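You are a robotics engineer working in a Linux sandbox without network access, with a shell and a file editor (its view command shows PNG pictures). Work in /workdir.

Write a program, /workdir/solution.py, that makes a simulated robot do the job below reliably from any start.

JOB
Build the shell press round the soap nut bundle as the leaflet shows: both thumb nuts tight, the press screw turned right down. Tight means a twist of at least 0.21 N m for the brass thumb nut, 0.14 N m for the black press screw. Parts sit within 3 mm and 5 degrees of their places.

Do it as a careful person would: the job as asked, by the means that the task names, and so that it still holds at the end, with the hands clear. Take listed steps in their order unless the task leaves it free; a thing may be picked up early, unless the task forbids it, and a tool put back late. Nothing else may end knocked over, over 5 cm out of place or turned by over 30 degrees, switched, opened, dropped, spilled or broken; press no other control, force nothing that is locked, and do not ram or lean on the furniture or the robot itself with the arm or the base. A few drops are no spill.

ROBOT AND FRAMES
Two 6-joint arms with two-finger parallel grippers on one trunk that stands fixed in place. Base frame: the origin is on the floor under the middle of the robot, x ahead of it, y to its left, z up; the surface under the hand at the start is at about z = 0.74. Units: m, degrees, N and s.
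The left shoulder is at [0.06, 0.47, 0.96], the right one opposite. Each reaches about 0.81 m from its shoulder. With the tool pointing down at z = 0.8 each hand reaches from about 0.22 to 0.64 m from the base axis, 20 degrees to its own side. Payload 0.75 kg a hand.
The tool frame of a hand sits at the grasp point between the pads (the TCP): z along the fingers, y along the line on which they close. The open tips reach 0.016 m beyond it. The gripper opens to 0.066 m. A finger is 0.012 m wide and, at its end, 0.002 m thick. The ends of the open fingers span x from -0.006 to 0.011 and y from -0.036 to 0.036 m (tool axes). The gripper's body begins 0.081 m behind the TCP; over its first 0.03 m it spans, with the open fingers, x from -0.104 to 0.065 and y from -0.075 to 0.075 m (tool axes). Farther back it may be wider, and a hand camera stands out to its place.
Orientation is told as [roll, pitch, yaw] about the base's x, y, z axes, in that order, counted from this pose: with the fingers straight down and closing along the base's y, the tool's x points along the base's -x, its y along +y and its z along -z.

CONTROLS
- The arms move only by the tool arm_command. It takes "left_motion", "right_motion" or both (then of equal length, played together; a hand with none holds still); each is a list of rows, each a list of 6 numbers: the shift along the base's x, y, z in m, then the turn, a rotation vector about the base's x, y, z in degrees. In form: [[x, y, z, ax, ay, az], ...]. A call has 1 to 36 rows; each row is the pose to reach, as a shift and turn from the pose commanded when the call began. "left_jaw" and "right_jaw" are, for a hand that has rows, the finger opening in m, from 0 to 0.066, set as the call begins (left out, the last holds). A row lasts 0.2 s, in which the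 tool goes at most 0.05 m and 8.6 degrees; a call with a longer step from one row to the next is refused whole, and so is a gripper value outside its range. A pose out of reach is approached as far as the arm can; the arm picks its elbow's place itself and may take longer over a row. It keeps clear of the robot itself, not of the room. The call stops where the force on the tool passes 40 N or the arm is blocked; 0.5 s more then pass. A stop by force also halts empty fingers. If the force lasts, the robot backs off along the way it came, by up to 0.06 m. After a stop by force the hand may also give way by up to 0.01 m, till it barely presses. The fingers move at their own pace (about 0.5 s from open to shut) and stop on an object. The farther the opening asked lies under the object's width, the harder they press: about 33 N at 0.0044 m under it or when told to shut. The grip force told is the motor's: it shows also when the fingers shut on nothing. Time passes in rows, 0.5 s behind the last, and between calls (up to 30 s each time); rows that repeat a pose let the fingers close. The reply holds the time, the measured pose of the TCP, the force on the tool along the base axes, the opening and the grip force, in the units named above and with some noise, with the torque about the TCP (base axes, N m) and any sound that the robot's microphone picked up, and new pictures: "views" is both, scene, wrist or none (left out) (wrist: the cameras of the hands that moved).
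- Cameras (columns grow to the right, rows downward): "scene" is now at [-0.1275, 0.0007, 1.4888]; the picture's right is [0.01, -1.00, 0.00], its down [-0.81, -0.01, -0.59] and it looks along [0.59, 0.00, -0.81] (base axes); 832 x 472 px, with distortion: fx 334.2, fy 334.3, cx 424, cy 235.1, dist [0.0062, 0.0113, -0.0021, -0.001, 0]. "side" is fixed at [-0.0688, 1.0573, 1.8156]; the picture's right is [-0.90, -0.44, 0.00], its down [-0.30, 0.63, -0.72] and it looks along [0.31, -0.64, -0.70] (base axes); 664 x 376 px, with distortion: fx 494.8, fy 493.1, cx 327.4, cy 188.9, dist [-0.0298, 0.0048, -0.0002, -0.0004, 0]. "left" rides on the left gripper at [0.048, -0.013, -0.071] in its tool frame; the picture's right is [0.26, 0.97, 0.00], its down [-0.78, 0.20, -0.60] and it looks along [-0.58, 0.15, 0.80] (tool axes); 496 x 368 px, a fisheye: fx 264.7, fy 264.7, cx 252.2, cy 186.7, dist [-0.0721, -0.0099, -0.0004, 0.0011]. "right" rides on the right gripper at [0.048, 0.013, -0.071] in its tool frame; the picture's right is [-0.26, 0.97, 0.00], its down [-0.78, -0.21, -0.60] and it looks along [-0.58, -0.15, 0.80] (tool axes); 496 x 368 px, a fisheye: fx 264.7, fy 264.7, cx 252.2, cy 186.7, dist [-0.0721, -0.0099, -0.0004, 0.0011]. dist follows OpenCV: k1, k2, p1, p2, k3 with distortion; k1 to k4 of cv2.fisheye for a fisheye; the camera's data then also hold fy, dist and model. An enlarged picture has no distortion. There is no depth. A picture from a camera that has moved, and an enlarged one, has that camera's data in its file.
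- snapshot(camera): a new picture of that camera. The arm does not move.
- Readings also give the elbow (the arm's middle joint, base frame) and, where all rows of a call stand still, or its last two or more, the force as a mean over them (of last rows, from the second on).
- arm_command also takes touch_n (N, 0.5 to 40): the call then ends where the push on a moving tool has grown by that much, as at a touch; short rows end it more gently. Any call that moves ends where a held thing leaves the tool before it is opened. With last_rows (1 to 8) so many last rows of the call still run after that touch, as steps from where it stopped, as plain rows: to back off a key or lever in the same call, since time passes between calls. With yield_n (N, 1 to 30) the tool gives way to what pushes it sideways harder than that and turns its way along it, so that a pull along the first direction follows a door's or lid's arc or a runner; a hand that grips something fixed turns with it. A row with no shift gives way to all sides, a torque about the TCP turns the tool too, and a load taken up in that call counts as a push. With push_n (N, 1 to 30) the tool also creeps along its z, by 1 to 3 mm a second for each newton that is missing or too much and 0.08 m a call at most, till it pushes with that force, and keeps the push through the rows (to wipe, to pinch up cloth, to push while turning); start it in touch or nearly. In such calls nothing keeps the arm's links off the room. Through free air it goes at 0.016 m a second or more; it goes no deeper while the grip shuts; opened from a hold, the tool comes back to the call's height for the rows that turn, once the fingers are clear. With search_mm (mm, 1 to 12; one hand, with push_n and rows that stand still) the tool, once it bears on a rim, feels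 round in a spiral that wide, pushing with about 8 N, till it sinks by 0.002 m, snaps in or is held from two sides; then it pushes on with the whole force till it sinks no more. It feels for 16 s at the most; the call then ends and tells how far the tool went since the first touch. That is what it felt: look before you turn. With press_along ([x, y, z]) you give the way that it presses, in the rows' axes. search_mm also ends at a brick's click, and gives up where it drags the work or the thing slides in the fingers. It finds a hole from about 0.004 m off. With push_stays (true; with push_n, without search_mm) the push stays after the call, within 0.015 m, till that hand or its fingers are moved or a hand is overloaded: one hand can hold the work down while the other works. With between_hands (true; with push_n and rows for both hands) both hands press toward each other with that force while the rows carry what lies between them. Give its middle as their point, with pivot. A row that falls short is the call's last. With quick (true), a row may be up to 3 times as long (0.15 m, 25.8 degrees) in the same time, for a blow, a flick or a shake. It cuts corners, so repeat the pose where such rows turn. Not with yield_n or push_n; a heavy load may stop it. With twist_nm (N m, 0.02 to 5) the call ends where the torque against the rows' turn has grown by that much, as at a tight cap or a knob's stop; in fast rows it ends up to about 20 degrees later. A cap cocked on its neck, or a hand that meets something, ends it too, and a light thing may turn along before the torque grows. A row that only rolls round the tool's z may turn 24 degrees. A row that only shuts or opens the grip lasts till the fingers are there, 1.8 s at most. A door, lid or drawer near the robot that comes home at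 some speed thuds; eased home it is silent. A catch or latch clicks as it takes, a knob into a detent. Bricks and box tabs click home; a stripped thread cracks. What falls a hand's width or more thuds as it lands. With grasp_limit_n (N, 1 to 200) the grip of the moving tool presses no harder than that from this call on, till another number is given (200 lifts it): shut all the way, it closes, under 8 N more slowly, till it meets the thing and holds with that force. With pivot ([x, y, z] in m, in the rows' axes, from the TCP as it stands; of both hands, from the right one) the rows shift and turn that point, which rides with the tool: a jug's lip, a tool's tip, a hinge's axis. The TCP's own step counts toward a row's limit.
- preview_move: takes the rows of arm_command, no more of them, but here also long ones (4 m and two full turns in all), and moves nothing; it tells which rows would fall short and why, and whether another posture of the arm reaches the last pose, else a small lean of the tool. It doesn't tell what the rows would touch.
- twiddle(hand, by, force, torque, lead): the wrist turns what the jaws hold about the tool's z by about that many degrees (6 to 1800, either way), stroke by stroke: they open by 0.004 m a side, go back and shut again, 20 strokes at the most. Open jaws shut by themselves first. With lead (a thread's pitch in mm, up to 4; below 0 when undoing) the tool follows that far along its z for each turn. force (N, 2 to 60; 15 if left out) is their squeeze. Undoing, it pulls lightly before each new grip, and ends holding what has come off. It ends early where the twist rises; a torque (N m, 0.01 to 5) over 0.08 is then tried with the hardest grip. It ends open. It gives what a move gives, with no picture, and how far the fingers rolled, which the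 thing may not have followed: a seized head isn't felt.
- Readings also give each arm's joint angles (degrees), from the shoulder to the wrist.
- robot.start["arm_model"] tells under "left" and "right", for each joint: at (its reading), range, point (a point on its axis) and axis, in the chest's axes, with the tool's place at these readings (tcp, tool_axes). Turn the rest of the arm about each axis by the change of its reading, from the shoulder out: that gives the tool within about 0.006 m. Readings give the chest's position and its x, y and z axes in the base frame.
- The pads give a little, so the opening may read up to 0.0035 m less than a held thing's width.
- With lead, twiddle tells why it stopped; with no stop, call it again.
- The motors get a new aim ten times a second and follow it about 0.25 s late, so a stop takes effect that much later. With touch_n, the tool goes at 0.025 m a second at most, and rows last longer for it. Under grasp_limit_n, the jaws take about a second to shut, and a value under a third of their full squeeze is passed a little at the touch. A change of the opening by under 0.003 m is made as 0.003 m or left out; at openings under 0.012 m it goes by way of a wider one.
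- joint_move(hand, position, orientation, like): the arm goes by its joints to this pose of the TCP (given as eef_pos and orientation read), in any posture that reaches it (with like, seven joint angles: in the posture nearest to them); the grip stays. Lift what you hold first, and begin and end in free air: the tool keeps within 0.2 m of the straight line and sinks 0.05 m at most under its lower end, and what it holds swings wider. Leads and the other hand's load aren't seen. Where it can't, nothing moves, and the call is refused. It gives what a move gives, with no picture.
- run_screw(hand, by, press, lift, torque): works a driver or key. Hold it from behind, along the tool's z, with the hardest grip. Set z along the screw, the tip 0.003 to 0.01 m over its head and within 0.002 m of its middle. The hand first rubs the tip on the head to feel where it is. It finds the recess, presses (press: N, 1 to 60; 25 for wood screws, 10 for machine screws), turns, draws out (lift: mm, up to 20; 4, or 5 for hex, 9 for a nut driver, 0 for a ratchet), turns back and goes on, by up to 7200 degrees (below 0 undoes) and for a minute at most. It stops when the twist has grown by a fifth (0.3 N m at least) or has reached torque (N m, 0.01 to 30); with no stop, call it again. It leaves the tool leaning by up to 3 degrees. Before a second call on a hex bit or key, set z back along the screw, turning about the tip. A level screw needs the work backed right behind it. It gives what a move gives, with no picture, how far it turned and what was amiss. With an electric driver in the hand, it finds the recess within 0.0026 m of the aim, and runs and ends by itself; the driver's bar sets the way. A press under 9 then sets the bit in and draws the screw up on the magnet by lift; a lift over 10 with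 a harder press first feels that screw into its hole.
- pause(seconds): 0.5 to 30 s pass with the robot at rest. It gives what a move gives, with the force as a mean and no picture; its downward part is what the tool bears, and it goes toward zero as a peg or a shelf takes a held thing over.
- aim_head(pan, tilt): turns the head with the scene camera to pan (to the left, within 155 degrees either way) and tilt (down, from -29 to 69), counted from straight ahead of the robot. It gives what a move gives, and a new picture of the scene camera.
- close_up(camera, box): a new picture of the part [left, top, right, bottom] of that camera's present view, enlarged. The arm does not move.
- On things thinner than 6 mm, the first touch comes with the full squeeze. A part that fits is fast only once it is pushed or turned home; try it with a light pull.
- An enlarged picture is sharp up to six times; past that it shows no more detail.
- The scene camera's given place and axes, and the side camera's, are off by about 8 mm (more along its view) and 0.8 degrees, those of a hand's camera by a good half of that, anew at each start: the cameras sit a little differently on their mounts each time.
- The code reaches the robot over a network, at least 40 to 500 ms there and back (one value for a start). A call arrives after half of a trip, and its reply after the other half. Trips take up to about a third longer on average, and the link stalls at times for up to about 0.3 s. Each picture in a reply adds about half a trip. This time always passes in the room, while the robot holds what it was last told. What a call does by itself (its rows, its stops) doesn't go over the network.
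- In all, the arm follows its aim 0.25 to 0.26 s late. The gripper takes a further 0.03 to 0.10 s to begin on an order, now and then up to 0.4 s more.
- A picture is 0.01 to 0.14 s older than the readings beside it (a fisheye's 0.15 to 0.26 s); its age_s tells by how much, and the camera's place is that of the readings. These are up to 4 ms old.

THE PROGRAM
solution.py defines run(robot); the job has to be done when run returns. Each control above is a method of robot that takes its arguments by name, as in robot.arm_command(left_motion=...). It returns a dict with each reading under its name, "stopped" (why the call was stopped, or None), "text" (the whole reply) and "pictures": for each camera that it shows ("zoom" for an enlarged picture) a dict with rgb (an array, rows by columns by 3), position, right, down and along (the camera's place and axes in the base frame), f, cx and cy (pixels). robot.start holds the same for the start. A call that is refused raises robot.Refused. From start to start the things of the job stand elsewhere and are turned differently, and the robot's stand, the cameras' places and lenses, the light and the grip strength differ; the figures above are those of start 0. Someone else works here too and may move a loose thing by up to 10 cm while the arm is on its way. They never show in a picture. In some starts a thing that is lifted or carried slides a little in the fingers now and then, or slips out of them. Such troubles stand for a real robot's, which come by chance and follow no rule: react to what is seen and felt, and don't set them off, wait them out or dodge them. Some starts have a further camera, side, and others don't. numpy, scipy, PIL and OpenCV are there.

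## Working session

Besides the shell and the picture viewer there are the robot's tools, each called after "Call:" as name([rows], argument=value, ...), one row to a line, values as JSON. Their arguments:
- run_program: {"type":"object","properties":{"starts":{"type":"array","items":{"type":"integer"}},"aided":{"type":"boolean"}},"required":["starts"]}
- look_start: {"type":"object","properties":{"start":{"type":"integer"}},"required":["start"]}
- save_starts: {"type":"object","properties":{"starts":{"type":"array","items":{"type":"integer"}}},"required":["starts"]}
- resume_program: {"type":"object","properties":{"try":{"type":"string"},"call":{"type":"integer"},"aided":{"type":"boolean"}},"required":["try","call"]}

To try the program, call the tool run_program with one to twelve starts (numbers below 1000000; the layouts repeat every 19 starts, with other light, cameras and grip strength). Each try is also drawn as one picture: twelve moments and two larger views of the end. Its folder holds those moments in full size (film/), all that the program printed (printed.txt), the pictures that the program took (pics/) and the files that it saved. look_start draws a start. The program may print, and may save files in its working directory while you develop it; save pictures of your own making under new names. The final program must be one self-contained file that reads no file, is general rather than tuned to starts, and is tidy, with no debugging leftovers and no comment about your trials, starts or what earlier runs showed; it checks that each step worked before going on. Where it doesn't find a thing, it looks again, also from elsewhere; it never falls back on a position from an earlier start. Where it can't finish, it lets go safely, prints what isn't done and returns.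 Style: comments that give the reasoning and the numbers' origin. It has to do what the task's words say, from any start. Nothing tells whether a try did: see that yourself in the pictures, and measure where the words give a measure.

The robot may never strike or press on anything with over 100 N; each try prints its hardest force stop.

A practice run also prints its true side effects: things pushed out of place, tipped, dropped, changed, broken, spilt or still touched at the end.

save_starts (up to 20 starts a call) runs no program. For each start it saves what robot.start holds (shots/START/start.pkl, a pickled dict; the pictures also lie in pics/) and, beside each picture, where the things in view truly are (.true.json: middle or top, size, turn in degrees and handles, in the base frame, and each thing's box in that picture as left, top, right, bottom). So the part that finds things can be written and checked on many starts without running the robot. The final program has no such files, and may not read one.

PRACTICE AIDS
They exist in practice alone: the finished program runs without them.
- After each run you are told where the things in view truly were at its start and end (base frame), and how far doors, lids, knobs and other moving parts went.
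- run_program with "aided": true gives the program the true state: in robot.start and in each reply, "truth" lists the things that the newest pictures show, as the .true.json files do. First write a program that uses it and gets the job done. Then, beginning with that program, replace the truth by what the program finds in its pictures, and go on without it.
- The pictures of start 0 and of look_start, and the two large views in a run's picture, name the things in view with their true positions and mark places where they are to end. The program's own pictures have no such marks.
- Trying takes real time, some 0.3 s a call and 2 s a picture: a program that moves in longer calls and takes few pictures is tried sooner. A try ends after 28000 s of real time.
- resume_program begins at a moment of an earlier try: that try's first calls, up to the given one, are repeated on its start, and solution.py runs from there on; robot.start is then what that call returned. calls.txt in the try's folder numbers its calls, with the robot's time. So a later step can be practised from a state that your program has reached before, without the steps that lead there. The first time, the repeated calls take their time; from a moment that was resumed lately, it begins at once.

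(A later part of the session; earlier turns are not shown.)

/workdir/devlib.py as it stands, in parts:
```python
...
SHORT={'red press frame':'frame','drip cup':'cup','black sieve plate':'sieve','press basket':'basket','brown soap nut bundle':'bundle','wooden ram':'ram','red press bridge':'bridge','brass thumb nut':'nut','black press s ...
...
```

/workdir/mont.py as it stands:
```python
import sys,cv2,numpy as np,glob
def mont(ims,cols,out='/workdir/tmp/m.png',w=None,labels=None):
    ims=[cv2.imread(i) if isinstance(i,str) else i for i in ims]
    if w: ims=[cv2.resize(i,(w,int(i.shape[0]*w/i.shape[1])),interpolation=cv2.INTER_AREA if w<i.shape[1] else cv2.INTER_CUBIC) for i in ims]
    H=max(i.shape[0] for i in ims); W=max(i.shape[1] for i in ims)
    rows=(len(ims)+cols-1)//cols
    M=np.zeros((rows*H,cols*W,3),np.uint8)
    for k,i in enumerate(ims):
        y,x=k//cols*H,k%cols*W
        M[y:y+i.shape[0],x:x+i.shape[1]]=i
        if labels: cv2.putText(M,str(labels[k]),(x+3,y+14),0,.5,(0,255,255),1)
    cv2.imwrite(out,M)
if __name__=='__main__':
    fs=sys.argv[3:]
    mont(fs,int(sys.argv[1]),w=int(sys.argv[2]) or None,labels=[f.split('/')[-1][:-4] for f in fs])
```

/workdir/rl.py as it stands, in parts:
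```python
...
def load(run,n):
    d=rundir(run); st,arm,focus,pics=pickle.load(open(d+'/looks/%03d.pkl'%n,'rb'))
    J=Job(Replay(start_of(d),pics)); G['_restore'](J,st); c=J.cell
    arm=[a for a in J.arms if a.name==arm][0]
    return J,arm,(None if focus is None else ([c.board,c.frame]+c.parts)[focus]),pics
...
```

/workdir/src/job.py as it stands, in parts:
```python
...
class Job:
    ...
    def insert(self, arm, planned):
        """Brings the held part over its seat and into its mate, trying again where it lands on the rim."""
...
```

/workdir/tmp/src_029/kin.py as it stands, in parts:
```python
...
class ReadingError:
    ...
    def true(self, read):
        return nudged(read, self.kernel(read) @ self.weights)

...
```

```bash
cd /workdir && cat src/fit.py; cat exp/wrap.py; cat build.sh dev.sh sum.sh lg.sh; cat rl.py
```

```text
# ----------------------------------------------------------------------------
# Fitting shapes to pictures
# ----------------------------------------------------------------------------

class Body:
    """Something with a pose, counted from the body that carries it, if any."""

    def __init__(self, name, shape=None, place=None, parent=None):
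        self.name, self.shape, self.parent = name, shape, parent
        self.local = np.eye(4) if place is None else place

    @property
    def pose(self):
        return self.local if self.parent is None else self.parent.pose @ self.local

    @pose.setter
    def pose(self, T):
        self.local = T if self.parent is None else inv(self.parent.pose) @ T

    @property
    def position(self):
        return self.pose[:3, 3]

    @property
    def axis(self):
        return self.pose[:3, 2]

    @property
    def middle(self):
        return apply(self.pose, self.shape.middle)

    def hang_on(self, parent):
        T = self.pose
        self.parent = parent
        self.pose = T

    def rides_on(self, other):
        return self is other or (self.parent is not None and self.parent.rides_on(other))


def gap(a, b, enough=0.03):
    """The clearance between two bodies; beyond enough it is only a lower bound."""
    A, B = a.pose, b.pose
    apart = np.linalg.norm(apply(A, a.shape.middle) - apply(B, b.shape.middle)) - a.shape.radius - b.shape.radius
    if apart > enough:
        return apart
    between = inv(B) @ A
    return min(b.shape.distance(apply(between, a.shape.skin)), a.shape.distance(apply(inv(between), b.shape.skin)))


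def freedom(shift=0.0, turn=0.0, axes=np.eye(3), about=None):
    """Columns of one-sigma changes of a pose: shift in mm and turn in degrees along the axes.

    about is the offset from the body's origin of the point that it would turn about.
    """
    shifts = axes * np.broadcast_to(shift, 3) * MM
    turns = axes * np.broadcast_to(turn, 3) * DEG
    lever = np.zeros((3, 3)) if about is None else np.cross(about, turns.T).T
    columns = np.block([[shifts, lever], [np.zeros((3, 3)), turns]])
    return columns[:, np.abs(columns).sum(axis=0) > 0]


class Traces:
    """The visible edge samples of one body in one picture, and how they move with the unknowns."""

    def __init__(self, picture, camera, body, scenery, free, spacing):
        self.picture, self.body = picture, body
        T, C = body.pose, camera.pose
        eye = C[:3, 3]
        points, tangents, facing = body.shape.outline(apply(inv(T), eye))
        index = np.flatnonzero(facing)
        world = apply(T, points[index])
        shown = picture.shows(apply(inv(C), world))
        index, world = index[shown], world[shown]
        for other in scenery:
            if len(index) and may_hide(other, world, eye):
                # Look from just in front of the edge, so that what it rests on does not hide it.
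                back, front = inv(other.pose), world + 2.5 * MM * unit(eye - world)
                grow = -0.25 * MM if other is body else 0.5 * MM
                seen = ~other.shape.hides(apply(back, front), apply(back, eye), grow)
                index, world = index[seen], world[seen]
        inside = apply(inv(C), world)
        pixels = picture.project(inside)
        slopes = np.stack([(picture.project(inside + d * 1e-5) - pixels) / 1e-5 for d in C[:3, :3]], axis=2)
        along = np.einsum('nij,nj->ni', slopes, tangents[index] @ T[:3, :3].T)
        # Thin the samples out to about one in so many pixels of edge.
        keep = np.diff(np.floor(np.cumsum(np.minimum(np.linalg.norm(along, axis=1) * Shape.STEP * MM / spacing, 1))),
                       prepend=0) > 0
        self.index, self.world, self.pixels, slopes = index[keep], world[keep], pixels[keep], slopes[keep]
        self.normals = unit(along[keep] @ [[0, 1], [-1, 0]])
        self.scale = picture.focal[0] / np.linalg.norm(inside[keep], axis=1)  # pixels a metre
        self.layer = np.round(np.arctan2(*self.normals.T[::-1]) * DIRECTIONS / math.pi).astype(int) % DIRECTIONS
        blocks = [np.zeros((len(slopes), 2, 0))]
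        for mover, basis in free.items():
            sign = int(body.rides_on(mover)) - int(camera.rides_on(mover))
            turning = np.cross((self.world - mover.position)[:, None], slopes)
            blocks.append(sign * np.concatenate([slopes, turning], axis=2) @ basis)
        self.motion = np.concatenate(blocks, axis=2)
        self.across = np.einsum('ni,nik->nk', self.normals, self.motion)


def may_hide(body, points, eye):
    aside = np.linalg.norm(np.cross(unit(points - eye), body.middle - eye), axis=1)
    return aside.min() < body.shape.radius + 2 * MM


class Fit:
    """Moves the free bodies so that the targets' edges lie on edges in the pictures.

    views are (picture, camera) pairs, and free tells how far each body may be off (see freedom).
    The unknowns count in those sigmas, so their prior is a unit Gaussian.
    """

    def __init__(self, views, targets, free, scenery):
        self.views, self.targets, self.free, self.scenery = views, targets, free, scenery
        self.count = sum(basis.shape[1] for basis in free.values())
        self.state = np.zeros(self.count)
        self.information, self.covariance = np.eye(self.count), np.eye(self.count)
        self.random = np.random.default_rng(0)
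        self.start = {body: body.local for body in free}
        self.start_world = {body: body.pose for body in free}

    def set(self, state):
        self.state, first = state, 0
        for body, basis in self.free.items():
            change = basis @ state[first:first + basis.shape[1]]
            first += basis.shape[1]
            shift, turn = change.reshape(2, 3) @ self.start_world[body][:3, :3]
            body.local = self.start[body] @ pose(shift, rot(turn))

    def undo(self):
        self.set(np.zeros(self.count))

    def traces(self, spacing):
        found = [Traces(picture, camera, body, self.scenery, self.free, spacing)
                 for picture, camera in self.views for body in self.targets]
        return [t for t in found if len(t.index) > 2]

    def search(self, samples=2500):
        """Finds the right basin by trying many poses against blurred edges, the best ones ever finer."""
        for rounds in ((1.0, 0.4), (0.15,)):
            traces = self.traces(8)
            if not traces:
                break
            sway = np.median(np.concatenate([np.linalg.norm(t.motion, axis=(1, 2)) for t in traces]))
            pool = self.state[None]
            for width in rounds:
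                tolerance = max(1.3, 0.17 * sway * width)
                credits = {picture: picture.edge_credit(tolerance) for picture in {t.picture for t in traces}}
                for shrink in (1.0, 0.4):
                    noise = self.random.standard_normal((samples, self.count)) * width * shrink
                    pool = np.vstack([pool, pool[np.arange(samples) % len(pool)] + noise])
                    score = -0.5 * (pool ** 2).sum(axis=1)
                    change = (pool - self.state).astype(np.float32)
                    for t in traces:
                        moved = (change @ t.motion.reshape(-1, self.count).T.astype(np.float32))
                        pixels = t.pixels.astype(np.float32) + moved.reshape(len(pool), -1, 2)
                        score += t.picture.look_up(credits[t.picture], pixels, t.layer).sum(axis=1)
                    pool = pool[np.argsort(-score)[:25]]
            self.set(pool[0])
        self.covariance = np.eye(self.count) * 0.2 ** 2
        return self

    def refine(self, rounds=3):
        """Least squares on the edges found across the predicted ones, from many starts at first."""
        for number in range(rounds):
            traces = self.traces(4)
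            if not traces:
                break
            offsets, weights = [], []
            for t in traces:
                sway = np.sqrt(np.einsum('nk,kl,nl->n', t.across, self.covariance, t.across))
                found = t.picture.edges_across(t.pixels, t.normals, int(np.clip(2.5 * sway.max() + 3, 4, 24)))
                offsets.append(found[0])
                weights.append(found[1])
            offsets, weights = np.vstack(offsets), np.vstack(weights)
            J = np.vstack([t.across for t in traces])
            # An edge is good to half a pixel, and the shapes to about 0.15 mm.
            floor = np.hypot(0.5, 0.15 * MM * np.concatenate([t.scale for t in traces]))
            sway = np.sqrt(np.einsum('nk,kl,nl->n', J, self.covariance, J))
            starts = self.random.multivariate_normal(np.zeros(self.count), self.covariance, 1 if number else 24)
            starts[0] = 0
            for blur in (0.5, 0.35, 0.25, 0.17, 0.1, 0.05, 0, 0, 0):
                width = np.hypot(floor, blur * sway)
                misses = offsets - (starts @ J.T)[..., None]
                shares = weights * np.exp(-0.5 * np.minimum((misses / width[:, None]) ** 2, 60))
                total = shares.sum(axis=2) + 0.08
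                # Neighbouring samples err alike, so about six of them count as one.
                pull = (shares * misses).sum(axis=2) / total / (6 * width ** 2)
                stiffness = (1 - 0.08 / total) / (6 * width ** 2)
                information = (J.T * stiffness[:, None]) @ J + np.eye(self.count)
                gradient = pull @ J - self.state - starts
                starts = starts + np.linalg.solve(information, gradient[..., None])[..., 0]
            best = np.argmax(np.log(total).sum(axis=1) / 6 - 0.5 * ((self.state + starts) ** 2).sum(axis=1))
            self.set(self.state + starts[best])
            self.information = information[best]
            self.covariance = 4 * np.linalg.inv(self.information)
        return self

    def support(self, body=None):
        """The share of the visible edge samples that lie on an edge, and how many there are."""
        hits = [np.zeros(0)]
        for t in self.traces(4):
            if body is None or t.body is body:
                offsets, weights = t.picture.edges_across(t.pixels, t.normals, 5)
                near = np.abs(offsets) < np.hypot(0.9, 0.3 * MM * t.scale)[:, None]
                hits.append(np.minimum((weights * near).max(axis=1) / 0.4, 1))
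        hits = np.concatenate(hits)
        return (float(hits.mean()) if len(hits) else 0.0), len(hits)


# ---- development wrapper (not part of the final program) ----
import os, pickle, time, traceback, glob
np.set_printoptions(precision=1, suppress=True, linewidth=200)
_LOG = open('log.txt', 'w')
_N = [0]; _T = [0.0]; _JOB = [None]; _TRUTH = {}
os.makedirs('looks', exist_ok=True)
_U = np.repeat([MM, DEG], 3)
def log(*a): print('%3d %4.0f' % (_N[0], _T[0]), *a, file=_LOG, flush=True)
def _ps(b): return '%s t%.1f' % (b.position / MM, angle_between(b.axis, UP) / DEG) + ('' if b.shape.round else ' y%.1f' % (heading(b.pose[:, 0]) / DEG))

def _state(J):
    c = J.cell; bodies = [c.board, c.frame] + c.parts
    def par(b): return None if b.parent is None else 'frame' if b.parent is c.frame else [a.name for a in J.arms if a.hand is b.parent][0]
    return dict(bodies=[(b.local.copy(), par(b), {k: v for k, v in vars(b).items() if isinstance(v, (bool, int, float))}) for b in bodies],
                arms=[dict(cam=a.camera.local, seen=a.error.seen, command=a.command, expected=a.expected, slack=a.slack, read=a.read, opening=a.opening,
                           held=a.held and c.parts.index(a.held)) for a in J.arms],
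                head={k: v for k, v in (J.eyes.head or {}).items() if k != 'rgb'}, head_pose=J.eyes.head_pose, n=_N[0])
def _restore(J, s):
    c = J.cell
    for b, (local, par, attrs) in zip([c.board, c.frame] + c.parts, s['bodies']):
        b.parent = None if par is None else c.frame if par == 'frame' else [a.hand for a in J.arms if a.name == par][0]
        b.local = pose(local[:3, 3], Rotation.from_matrix(local[:3, :3]).as_matrix())
        for k in ('found', 'fitted', 'started', 'tight'):
            if k in attrs: setattr(b, k, attrs[k])
    for a, d in zip(J.arms, s['arms']):
        a.camera.local, a.error.seen, a.expected, a.slack = d['cam'], list(d['seen']), d['expected'], d['slack']
        a.command = d.get('command', d['read']); a.error.solve(); a.held = None if d['held'] is None else c.parts[d['held']]
        a.read = d['read']; a.hand.pose = a.error.true(a.read); a.opening = d['opening']
        for f, side in zip(a.fingers, (1, -1)): f.local = pose((0, side * a.opening / 2, 0))
    J.eyes.head, J.eyes.head_pose = s['head'], s['head_pose']; _N[0] = s['n']

def _hook(cls, name, before=None, after=None):
    if not hasattr(cls, name): return
    f = getattr(cls, name)
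    def g(self, *a, **k):
        ctx = before(self, *a, **k) if before else None
        try: r = f(self, *a, **k)
        except Setback as e:
            if not getattr(e, 'logged', 0): log('!! SETBACK in', name, ':', e); e.logged = 1
            if after and name == 'look': after(self, None, ctx, *a, **k)
            raise
        if after: after(self, r, ctx, *a, **k)
        return r
    setattr(cls, name, g)

_PICS = []; _LAST = []
_NAMES = dict(cup='drip cup', sieve='sieve', basket='basket', bundle='bundle', ram='wooden ram', bridge='bridge', nut='brass thumb', screw='press screw', frame='press frame')
def _true(b):
    ts = [t for t in _LAST if _NAMES[b.name] in t.get('name', '') and 'centre' in t]
    if not ts: return ''
    t = min(ts, key=lambda t: np.linalg.norm(np.array(t['centre']) - b.middle))
    return ' TRUE%s y%.0f t%.0f' % ((np.array(t['centre']) / MM).round().astype(int), t['yaw'], t.get('tilt', -1))
def _call_after(M, r, ctx, control, **k):
    _N[0] += 1; _T[0] = r.get('t', _T[0]) or _T[0]
    for t in r.get('truth') or []:
        if isinstance(t, dict): _TRUTH.setdefault(_N[0], []).append(t)
    if control in ('snapshot', 'close_up'):
        _PICS.extend(r['pictures'].values())
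        if control == 'snapshot' or len(_PICS) == 1: _LAST.clear()
        _LAST.extend(t for t in r.get('truth') or [] if t not in _LAST)
        return
    s = ''
    for a in M.arms:
        if a.name + '_motion' in k or k.get('hand') == a.name:
            s += ' %s %s o%.1f F%s w%s' % (a.name[0], a.hand.position / MM, a.opening / MM, np.array(r[a.name + '_ft_force']).round().astype(int), np.array(r[a.name + '_joint angles'][4:]).round().astype(int))
            if 'twist_nm' in k: s += ' tw%.2f g%.0f' % (-np.dot(r[a.name + '_wrist_torque'], a.read[:3, 2]), r[a.name + '_grip_force'])
            if a.held: s += ' %s%s' % (a.held.name[:3], (inv(_JOB[0].cell.frame.pose @ a.held.seat) @ a.held.pose)[:3, 3] / MM)
    log('  ', control[:7], s, (r.get('stopped') or '')[:75])
    extra = [l for l in r['text'].split('\n') if l.strip() and not any(l.startswith(w) for w in ('chest', 'left_', 'right_', 'head pan', 't:', 'left joints', 'right joints', 'stopped in'))]
    if control == 'twiddle' or extra and control != 'aim_head':
        log('     TEXT', {x: y for x, y in k.items() if 'motion' not in x}, ' / '.join(extra))
_hook(Motion, 'call', after=_call_after)

def _overlay(pic, cam, bodies, scenery):
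    im = np.ascontiguousarray(pic.rgb[..., ::-1]).astype(np.uint8)
    for t in Fit([(pic, cam)], bodies, {}, scenery).traces(5):
        o, w = pic.edges_across(t.pixels, t.normals, 5)
        ok = (w * (np.abs(o) < np.hypot(0.9, 0.3e-3 * t.scale)[:, None])).max(1) > 0.2
        for p, g in zip(t.pixels, ok): cv2.circle(im, (int(p[0] * 16), int(p[1] * 16)), 14, (0, 255, 0) if g else (255, 0, 255), -1, cv2.LINE_AA, 4)
    return im
def _look_before(E, arm, focus=None, *a, **k):
    _PICS.clear(); s = focus or arm.held
    return arm.hand.pose, s and (s.local if s is arm.held else s.pose), _state(_JOB[0])
def _look_after(E, r, ctx, arm, focus=None, *a, **k):
    c = E.cell; s = focus or arm.held; pics = [Picture(p) for p in _PICS]
    if not pics: return
    pickle.dump((ctx[2], arm.name, focus and ([c.board, c.frame] + c.parts).index(focus), _PICS), open('looks/%03d.pkl' % _N[0], 'wb'))
    v = [(p, arm.camera) for p in pics]
    m = 'LOOK %s d%s sup %.2f/%d' % (arm.name[0], difference(arm.hand.pose, ctx[0]) / _U, *Fit(v[:1], c.standing(), {}, c.scenery()).support())
    if s:
        d = difference(s.local if s is arm.held else s.pose, ctx[1]) / _U
        m += ' | %s sup %.2f/%d d%s %s' % (s.name, *support_of(v[-1:], s, c.scenery()), d, _ps(s) if s is not arm.held else '')
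        if s.parent is c.frame: o = inv(s.seat) @ s.local; m += ' seat%s t%.1f' % (o[:3, 3] / MM, angle_between(o[:3, 2], UP) / DEG)
        m += _true(s)
    log(m)
    ims = [_overlay(p, arm.camera, c.standing() + ([arm.held] if arm.held else []), c.scenery()) for p in pics]
    cv2.imwrite('looks/%03d.jpg' % _N[0], np.hstack([cv2.resize(i, (i.shape[1] * 368 // i.shape[0], 368), interpolation=cv2.INTER_AREA) for i in ims]))
_hook(Eyes, 'look', _look_before, _look_after)
def _survey_before(E, *a, **k): _PICS.clear(); return _state(_JOB[0])
def _survey_after(E, r, ctx, *a, **k):
    c = E.cell
    pickle.dump((ctx, _PICS), open('looks/%03d_survey.pkl' % _N[0], 'wb'))
    log('SURVEY', ' | '.join(b.name[:3] + (_ps(b) if getattr(b, 'found', 1) else ' MISSING' + _true(b)) for b in [c.frame] + c.parts if not getattr(b, 'fitted', 0)))
    log('  TRUTH', ' | '.join(b.name[:3] + _true(b)[5:] for b in [c.frame] + c.parts if not getattr(b, 'fitted', 0)))
_hook(Eyes, 'survey', _survey_before, _survey_after)
_hook(Eyes, 'calibrate', lambda E, a: a.camera.local, lambda E, r, ctx, a: log('MOUNT', a.name, difference(a.camera.local, ctx) / _U))
_hook(Cell, 'route'); _hook(Motion, 'send'); _hook(Motion, 'roll'); _hook(Job, 'bring'); _hook(Cell, 'plan_put_aside')
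_hook(Cell, 'plan', None, lambda C, r, ctx, part, *a, **k: log('PLAN', part.name, r[0].name, r[1], None if r[3] is None else r[3][:3, 3] / MM))
_hook(Cell, 'plan_drag', None, lambda C, r, ctx: log('DRAG', [(a.name, (np.array(w) / (1, MM, DEG, DEG)).round().tolist()) for a, w in r[0].items()], r[1][:3, 3] / MM, heading(r[1][:, 0]) / DEG))
def _mark(name):
    def before(J, *a, **k):
        log('==', name, *[x.name for x in a if hasattr(x, 'name')])
        pickle.dump(_state(J), open('ck_%03d.pkl' % _N[0], 'wb'))
    _hook(Job, name, before)
for _n in ('take_posts', 'drag', 'fit', 'pick', 'set_down', 'insert', 'release', 'screw_on', 'check_seated', 'recover', 'finish', 'tighten', 'seek'): _mark(_n)
def _settle_after(J, r, ctx, arm, T, within, point=PAD, **k):
    log('   settled', (apply(arm.hand.pose, point) - apply(T, point)) @ T[:3, :3] / MM, 'rot', difference(arm.hand.pose, T)[3:] / DEG)
_hook(Job, 'settle', None, _settle_after)

RESUME = None
class Shim:
    def __init__(self, real, start): self.real, self.start = real, start
    def __getattr__(self, n): return getattr(self.real, n)
def run(robot):
    t0 = time.time()
    if RESUME and robot.start["t"] > 0:
        first = pickle.load(open('/workdir/runs/%s/start.pkl' % RESUME[0], 'rb'))
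        robot = Shim(robot, first)
    pickle.dump(robot.start, open('start.pkl', 'wb'))
    J = _JOB[0] = Job(robot)
    try:
        if isinstance(robot, Shim):
            _restore(J, pickle.load(open('/workdir/runs/%s/ck_%03d.pkl' % RESUME[:2], 'rb')))
            exec(RESUME[2], {**globals(), 'J': J, 'c': J.cell, 'left': J.arms[0], 'right': J.arms[1], 'M': J.motion})
        else:
            J.run()
    except Exception:
        log(traceback.format_exc()); print('EXC', traceback.format_exc().strip().split('\n')[-1])
    log('END fitted', sum(p.fitted for p in J.cell.parts), 'real %.0f s' % (time.time() - t0), 'cpu %.0f' % time.process_time())
    print('fitted', sum(p.fitted for p in J.cell.parts), 'real %.0f s' % (time.time() - t0))
#!/bin/sh
# build.sh extra...   -> solution.py
cd /workdir && cat src/geom.py src/parts.py src/fit.py src/find.py src/kin.py src/arm.py "$@" > solution.py && python3 -m py_compile solution.py && wc -l solution.py
#!/bin/sh
# dev.sh [run ck code]  -> solution.py with the logging wrapper
cd /workdir && ./build.sh src/cell.py src/eyes.py src/job.py exp/wrap.py
if [ -n "$1" ]; then printf 'RESUME = ("%s", %s, """%s""")\n' "$1" "$2" "$3" >> solution.py; fi
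#!/bin/sh
# sum.sh runprefix : plan lines, setbacks and end of each log
for d in /workdir/runs/$1*; do echo "## $(basename $d)"; grep -E 'SETBACK|END|Error|TEXT' $d/log.txt | sed 's/  */ /g; s/!! SETBACK in //' | cut -c1-${2:-150} | head -${3:-12}; done
#!/bin/sh
# lg.sh runprefix [from] [to] [width]
d=$(ls -d /workdir/runs/$1* | head -1)
sed 's/  */ /g; s/\[ /[/g; s/^ //; s/arm_com //' $d/log.txt | awk -v a=${2:-0} -v b=${3:-99999} '($1+0>=a && $1+0<=b) || $1 !~ /^[0-9]+$/' | cut -c1-${4:-230}
# replay helpers: load(run, n) -> J with the state before look n and the pictures of that look
import sys,os,pickle,glob,numpy as np,cv2
sys.path.insert(0,'/workdir'); from devlib import *
G={}
for n in 'geom parts fit find kin arm cell eyes job'.split(): exec(compile(open('/workdir/src/%s.py'%n).read(),n,'exec'),G)
w=open('/workdir/exp/wrap.py').read()
G['_N']=[0]
exec(w[w.index('def _ps('):w.index('def _hook(')],G); exec(w[w.index('def _overlay('):w.index('def _look_before(')],G)
globals().update({k:v for k,v in G.items() if not k.startswith('__')})
ps,overlay=G['_ps'],G['_overlay']; U=np.repeat([MM,DEG],3)
class Replay:
    def __init__(s,start,pics): s.start,s.pics=start,list(pics)
    def snapshot(s,camera): return {'pictures':{camera:s.pics.pop(0)}}
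    def close_up(s,camera,box): return {'pictures':{'zoom':s.pics.pop(0)}}
def rundir(run): return sorted(glob.glob('/workdir/runs/%s*'%run))[0]
def start_of(d):
    f=d+'/start.pkl'; return pickle.load(open(f,'rb'))
def load(run,n):
    d=rundir(run); st,arm,focus,pics=pickle.load(open(d+'/looks/%03d.pkl'%n,'rb'))
    J=Job(Replay(start_of(d),pics)); G['_restore'](J,st); c=J.cell
    arm=[a for a in J.arms if a.name==arm][0]
    return J,arm,(None if focus is None else ([c.board,c.frame]+c.parts)[focus]),pics
def load_survey(run,n):
    d=rundir(run); st,pics=pickle.load(open(d+'/looks/%03d_survey.pkl'%n,'rb'))
    J=Job(Replay(start_of(d),pics)); G['_restore'](J,st); return J,pics
def load_ck(run,n):
    d=rundir(run); J=Job(Replay(start_of(d),[])); G['_restore'](J,pickle.load(open(d+'/ck_%03d.pkl'%n,'rb'))); return J
```

```bash
cd /workdir && cat tmp/t21.py; echo ------; cat tmp/t40.py; echo ------; cat devlib.py | head -50
```

```text
# offline planner check on the survey logs
import sys,time,os; sys.path.insert(0,'/workdir')
from devlib import *
globals().update(src(*['src/%s.py'%n for n in 'geom parts fit find kin arm cell eyes job'.split()]))
class R: pass
for s in map(int,sys.argv[1:]):
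    r=R(); r.start=pickle.load(open(f'shots/{s}/start.pkl','rb')); J=Job(r); c=J.cell
    for a in J.arms: a.read=a.hand.pose=J.rest_pose(a); a.expected=a.joints
    T=[t for t in json.load(open(f'shots/{s}/pics/000_scene.true.json'))['things'] if t['name'] in SHORT]
    for b in [c.board,c.frame]+c.parts:
        t=next((t for t in T if SHORT[t['name']]==b.name),None)
        if not t: print('no truth',b.name); continue
        T.remove(t); b.found=True
        b.pose=pose(np.array(t['centre'])-[0,0,t['size'][2]/2],about_z(t['yaw']*DEG))
        if b.name in('ram','bundle','nut'): b.local[2,3]=max(b.local[2,3],.748)
    t0=time.time()
    w,goal=c.plan_drag(); out=[' '.join(f'{a.name[0]}{v[0]:+d} h{v[1]/MM:.0f} l{v[2]/DEG:.0f} a{v[3]/DEG:.0f}' for a,v in w.items())+f' goal {[int(c.can_drag(nudged(c.frame.pose,difference(goal,c.frame.pose)*k/8),w)) for k in range(1,9)]} {time.time()-t0:.0f}s']
    c.frame.pose=goal; out.append('y%.0f'%(c.frame.position[1]/MM))
    if os.environ.get('DRAG'): print(s,out); continue
    for p in c.parts:
        if not p.found: continue
        t0=time.time(); o=p.name[:3]
        try:
          for k in range(3):
            arm,lean,T_,place,pl=c.plan(p); o+=f' {arm.name[0]}{lean}'
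            if place is None: break
            p.pose=place; o+='>(%.2f,%.2f)'%tuple(place[:2,3])
        except Setback as e: o+=' FAIL'
        p.hang_on(c.frame); p.local=p.seat; out.append(o+f' {time.time()-t0:.0f}s')
    print(s,' | '.join(out),flush=True)
------
from rl import *
for run,n in (('030_start20',152),('030_start26',67)):
    J=load_ck(run,n); c=J.cell
    ways,goal=c.plan_drag()
    print(run,[(a.name,np.round(np.array(w)/(1,MM,DEG,DEG))) for a,w in ways.items()],goal[:3,3])
    ch=difference(goal,c.frame.pose)
    for k in range(0,9):
        f=nudged(c.frame.pose,ch*k/8); trial=Body('frame',c.frame.shape,f); hands=[]
        o=''
        for arm,way in ways.items():
            T=post_grip(f,arm,*way); hands.append(arm.stand_ins(T,40*MM))
            g=c.gaps(hands[-1],[trial]+c.standing()[2:])
            o+=' %s strain %.1f q%s bulk %.0f fing %.0f'%(arm.name[0],arm.strain(T),np.round(arm.joints_for(T)[3:]/DEG),g[:2].min()/MM,g[2:].min()/MM)
        print(k,f[:3,3].round(3),o,'hands %.0f'%(min(gap(a,b) for a,b in itertools.product(*hands))/MM))
------
import sys,pickle,json,glob,numpy as np,cv2
sys.path.insert(0,'/workdir')
from mont import mont
np.set_printoptions(precision=2,suppress=True,linewidth=170)
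def loadpic(f):
    f=f.replace('.png','').replace('.json','')
    d=json.load(open(f+'.json')); d['rgb']=cv2.imread(f+'.png')[...,::-1].copy(); return d
def src(*names):
    g={}
    for n in names: exec(compile(open('/workdir/'+n).read(),n,'exec'),g)
    return {k:v for k,v in g.items() if not k.startswith('__')}
SHORT={'red press frame':'frame','drip cup':'cup','black sieve plate':'sieve','press basket':'basket','brown soap nut bundle':'bundle','wooden ram':'ram','red press bridge':'bridge','brass thumb nut':'nut','black press screw':'screw','teal parts board':'board'}
def draw(pic,traces,k=1,crop=None):
    im=np.ascontiguousarray(pic.rgb[...,::-1])
    im=cv2.resize(im,None,fx=k,fy=k,interpolation=cv2.INTER_CUBIC)
    for t in traces:
        if t.picture is not pic: continue
        o,w=pic.edges_across(t.pixels,t.normals,5)
        near=np.abs(o)<np.hypot(0.9,0.3e-3*t.scale)[:,None]
        ok=(w*near).max(1)>0.2
        for p,g in zip(t.pixels,ok):
            cv2.circle(im,(int(((p[0]+.5)*k-.5)*16),int(((p[1]+.5)*k-.5)*16)),14,(0,255,0) if g else (255,0,255),-1,cv2.LINE_AA,4)
    if crop: im=im[crop[1]*k:crop[3]*k,crop[0]*k:crop[2]*k]
    return im
```

View /workdir/start0/pics/000_scene.png

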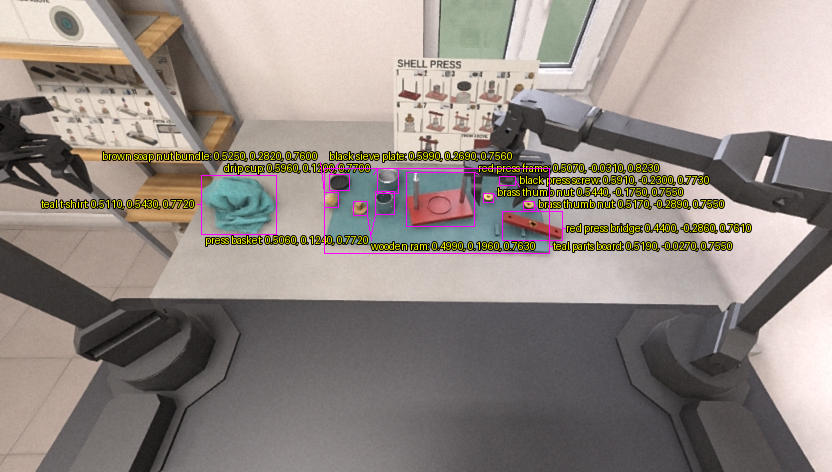

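```bash
cd /workdir && ./sum.sh 030 130 9
```

```text
## 030_start19
148 248 TEXT {'right_jaw': 0.04} right hand out of reach, approached as far as the arm can: row 16 (row 16: the arm can't take tha
148 248 send : a move ended early: right hand out of reach, approached as far as the arm can
380 629 TEXT {'left_jaw': 0.04} left hand out of reach, approached as far as the arm can: row 20 (row 20: the arm would meet the o
380 629 send : a move ended early: left hand out of reach, approached as far as the arm can
383 634 call : the robot refused joint_move: it found no way there; nothing moved
412 681 take_posts : a hand missed its post
443 732 take_posts : a hand missed its post
475 786 take_posts : a hand missed its post
508 842 take_posts : a hand missed its post
## 030_start20
 87 180 send : a move ended early: stopped in row 6 (right hand): the held thing left the tool; the commanded pose is now the meas
1103 1994 END fitted 0 real 3243 s cpu 432
## 030_start21
310 510 TEXT {} stops so far: 1, the hardest at 42 N
310 510 send : a move ended early: stopped in row 5 (left hand): the force on the tool passed its limit at 42 N (the readings are 
311 511 TEXT {} stops so far: 1, the hardest at 42 N
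312 513 TEXT {'grasp_limit_n': 200, 'left_jaw': 0.0562} stops so far: 1, the hardest at 42 N
313 515 TEXT {} stops so far: 1, the hardest at 42 N
314 516 TEXT {'hand': 'left', 'position': [0.2586, 0.1029, 1.0606], 'orientation': [5.100000000000007, -29.50000000000001, -80.000
315 518 TEXT {} stops so far: 1, the hardest at 42 N
316 519 TEXT {'grasp_limit_n': 200, 'right_jaw': 0.0598} stops so far: 1, the hardest at 42 N
317 521 TEXT {} stops so far: 1, the hardest at 42 N
## 030_start22
303 518 send : a move ended early: stopped in row 7 (right hand): the held thing left the tool; the commanded pose is now the meas
337 579 TEXT {'left_jaw': 0.04} stops so far: 1, the hardest at 62 N
337 579 send : a move ended early: stopped in row 20 (left hand): the force on the tool passed its limit at 62 N (the readings are
338 580 TEXT {} stops so far: 1, the hardest at 62 N
339 582 TEXT {'grasp_limit_n': 200, 'left_jaw': 0.0555} stops so far: 1, the hardest at 62 N
340 584 TEXT {} stops so far: 1, the hardest at 62 N
341 585 TEXT {'hand': 'left', 'position': [0.2495, 0.0712, 1.0915], 'orientation': [0.6999999999999946, -30.999999999999993, -72.1
342 586 TEXT {} stops so far: 1, the hardest at 62 N
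343 588 TEXT {'grasp_limit_n': 200, 'right_jaw': 0.0598} stops so far: 1, the hardest at 62 N
## 030_start23
 91 174 TEXT {'left_jaw': 0.04} left hand out of reach, approached as far as the arm can: row 20 (row 20: the arm would meet the o
 91 174 send : a move ended early: left hand out of reach, approached as far as the arm can
358 622 TEXT {} left hand out of reach, approached as far as the arm can: row 1 (row 1: the arm can't take that pose from this pos
358 622 send : a move ended early: left hand out of reach, approached as far as the arm can
394 691 look : the ram is not where it was
553 1003 tighten : the nut does not get tight
594 1080 tighten : the nut does not get tight
633 1152 tighten : the nut does not get tight
673 1224 tighten : the nut does not get tight
## 030_start24
 34 64 send : a move ended early: stopped in row 5 (right hand): the held thing left the tool; the commanded pose is now the measu
 65 118 send : a move ended early: stopped in row 5 (right hand): the held thing left the tool; the commanded pose is now the meas
899 1566 TEXT {} left hand out of reach, approached as far as the arm can: row 5 (row 5: the arm can't take that pose from this po
899 1566 send : a move ended early: left hand out of reach, approached as far as the arm can
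1019 1777 TEXT {} heard: thud
1019 1777 send : a move ended early: stopped in row 19 (left hand): the held thing left the tool; the commanded pose is now the me
1176 2077 tighten : the nut does not get tight
1216 2154 tighten : the nut does not get tight
1254 2225 tighten : the nut does not get tight
## 030_start25
223 371 TEXT {} stops so far: 1, the hardest at 42 N
223 371 send : a move ended early: stopped in row 2 (left hand): the force on the tool passed its limit at 42 N (the readings are 
224 372 TEXT {} stops so far: 1, the hardest at 42 N
225 373 TEXT {'grasp_limit_n': 200, 'left_jaw': 0.0557} stops so far: 1, the hardest at 42 N
226 376 TEXT {} stops so far: 1, the hardest at 42 N
227 377 TEXT {'hand': 'left', 'position': [0.2475, 0.0774, 1.0766], 'orientation': [1.5000000000000022, -29.200000000000003, -77.4
228 378 TEXT {} stops so far: 1, the hardest at 42 N
229 380 TEXT {'grasp_limit_n': 200, 'right_jaw': 0.0598} stops so far: 1, the hardest at 42 N
230 382 TEXT {} stops so far: 1, the hardest at 42 N
## 030_start26
1163 1921 END fitted 0 real 3057 s cpu 420
## 030_start27
 90 171 send : a move ended early: stopped in row 2 (right hand): the held thing left the tool; the commanded pose is now the meas
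122 226 send : a move ended early: stopped in row 5 (right hand): the held thing left the tool; the commanded pose is now the meas
461 836 TEXT {'left_jaw': 0.04} left hand out of reach, approached as far as the arm can: row 16 (row 16: the arm can't take that 
461 836 send : a move ended early: left hand out of reach, approached as far as the arm can
471 854 TEXT {'left_jaw': 0.04} left hand out of reach, approached as far as the arm can: row 15 (row 15: the arm can't take that 
471 854 send : a move ended early: left hand out of reach, approached as far as the arm can
481 885 TEXT {'left_jaw': 0.04} left hand out of reach, approached as far as the arm can: row 15 (row 15: the arm can't take that 
481 885 send : a move ended early: left hand out of reach, approached as far as the arm can
491 903 TEXT {'left_jaw': 0.04} left hand out of reach, approached as far as the arm can: row 15 (row 15: the arm can't take that 
## 030_start29
 62 122 send : a move ended early: stopped in row 6 (right hand): the held thing left the tool; the commanded pose is now the meas
109 220 look : the cup is not where it was
234 454 send : a move ended early: stopped in row 4 (left hand): the held thing left the tool; the commanded pose is now the measu
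368 700 fit : the frame does not come to where the arms can work on it
494 933 fit : the frame does not come to where the arms can work on it
620 1160 fit : the frame does not come to where the arms can work on it
746 1382 fit : the frame does not come to where the arms can work on it
872 1609 fit : the frame does not come to where the arms can work on it
997 1839 fit : the frame does not come to where the arms can work on it
```

```bash
cd /workdir && cat > tmp/lay.py <<'E'
import sys; sys.path.insert(0,'/workdir')
from devlib import *
for s in range(19):
    T=[t for t in json.load(open(f'shots/{s}/pics/000_scene.true.json'))['things'] if t['name'] in SHORT]
    o=''
    for t in T:
        n=SHORT[t['name']]
        if n in('frame','board','bridge'): o+=' %s(%.2f,%.2f,y%.0f)'%(n[:3],*t['centre'][:2],t['yaw'])
    print(s,o)
E
python3 tmp/lay.py
```

```text
0  fra(0.51,-0.03,y-78) bri(0.44,-0.29,y76) boa(0.52,-0.03,y-92)
1  fra(0.53,0.07,y164) bri(0.41,-0.14,y75) boa(0.53,0.04,y-91)
2  fra(0.50,-0.04,y-149) bri(0.40,-0.20,y173) boa(0.53,-0.03,y-90)
3  fra(0.50,-0.03,y-171) bri(0.40,-0.19,y-52) boa(0.53,-0.03,y-90)
4  fra(0.52,-0.09,y-91) bri(0.39,-0.30,y-2) boa(0.50,-0.09,y-91)
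5  fra(0.54,0.01,y-90) bri(0.37,-0.16,y-173) boa(0.53,0.01,y-90)
6  fra(0.54,-0.07,y-89) bri(0.50,-0.38,y166) boa(0.52,-0.07,y-89)
7  fra(0.51,0.00,y-25) bri(0.45,-0.18,y-90) boa(0.53,0.02,y-90)
8  fra(0.58,0.02,y8) bri(0.41,-0.17,y-55) boa(0.53,-0.01,y-88)
9  fra(0.55,0.02,y-90) bri(0.45,-0.18,y-90) boa(0.53,0.02,y-90)
10  fra(0.57,-0.11,y-20) bri(0.39,-0.23,y72) boa(0.53,-0.08,y-89)
11  fra(0.55,-0.02,y-18) bri(0.40,-0.17,y95) boa(0.52,-0.02,y-93)
12  fra(0.50,-0.12,y4) bri(0.45,-0.38,y119) boa(0.54,-0.07,y-91)
13  fra(0.58,0.03,y-166) bri(0.39,-0.19,y80) boa(0.53,0.02,y-90)
14  fra(0.57,-0.05,y-10) bri(0.44,-0.26,y-174) boa(0.54,-0.02,y-91)
15  fra(0.52,-0.14,y-94) bri(0.37,-0.33,y50) boa(0.50,-0.14,y-94)
16  fra(0.54,-0.03,y-88) bri(0.40,-0.27,y131) boa(0.53,-0.03,y-88)
17  fra(0.51,0.06,y125) bri(0.40,-0.14,y106) boa(0.52,0.06,y-92)
18  fra(0.53,-0.03,y-95) bri(0.34,-0.23,y-61) boa(0.52,-0.02,y-95)
```

```bash
cd /workdir && ls runs | tail -12; grep -l twiddle runs/03[1-8]*/log.txt; grep -h -A3 "twiddle" runs/03[1-8]*/log.txt | cut -c1-420 | head -30; ls exp; 
```

```text
030_start25
030_start26
030_start27
030_start29
031_start23
032_start23
033_start23
034_start23
035_start23
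036_start23
037_start23
038_start23
runs/031_start23/log.txt
575 1065    twiddle  l [262.9  24.6 899. ] o42.0 F[-1  2  0] w[ -2  73 -60] 
575 1065      TEXT {'hand': 'left', 'by': 60, 'force': 20, 'torque': 0.21, 'lead': 1.25} fingers rolled: 60.0 / strokes: 1
576 1065 XT 0.21 91.0
577 1067    arm_com  l [263.   24.5 899.1] o42.0 F[-2  2  0] w[ -2  73 -60] 
--
587 1086    twiddle  l [265.3  26.7 899.6] o41.8 F[0 0 0] w[ -3  73 -60] 
587 1086      TEXT {'hand': 'left', 'by': 60, 'force': 20, 'torque': 0.26, 'lead': 1.25} fingers rolled: 60.0 / strokes: 1
588 1086 XT 0.26 89.0
589 1088    arm_com  l [265.3  26.5 899.7] o44.7 F[-1  2  0] w[ -3  73 -61] 
--
599 1108    twiddle  l [261.5  22.5 902.2] o42.0 F[0 0 1] w[ -2  72 -60] 
599 1108      TEXT {'hand': 'left', 'by': 60, 'force': 20, 'torque': 0.3, 'lead': 1.25} fingers rolled: 60.0 / strokes: 1
600 1108 XT 0.3 89.0
600 1108 END fitted 6 real 447 s cpu 5
ba.py
base.py
e1.py
e15.py
e2.py
e3.py
e4.py
e5.py
e6.py
e7.py
e8.py
shapes0.py
twist1.py
twist2.py
twist3.py
twist4.py
wrap.py
```

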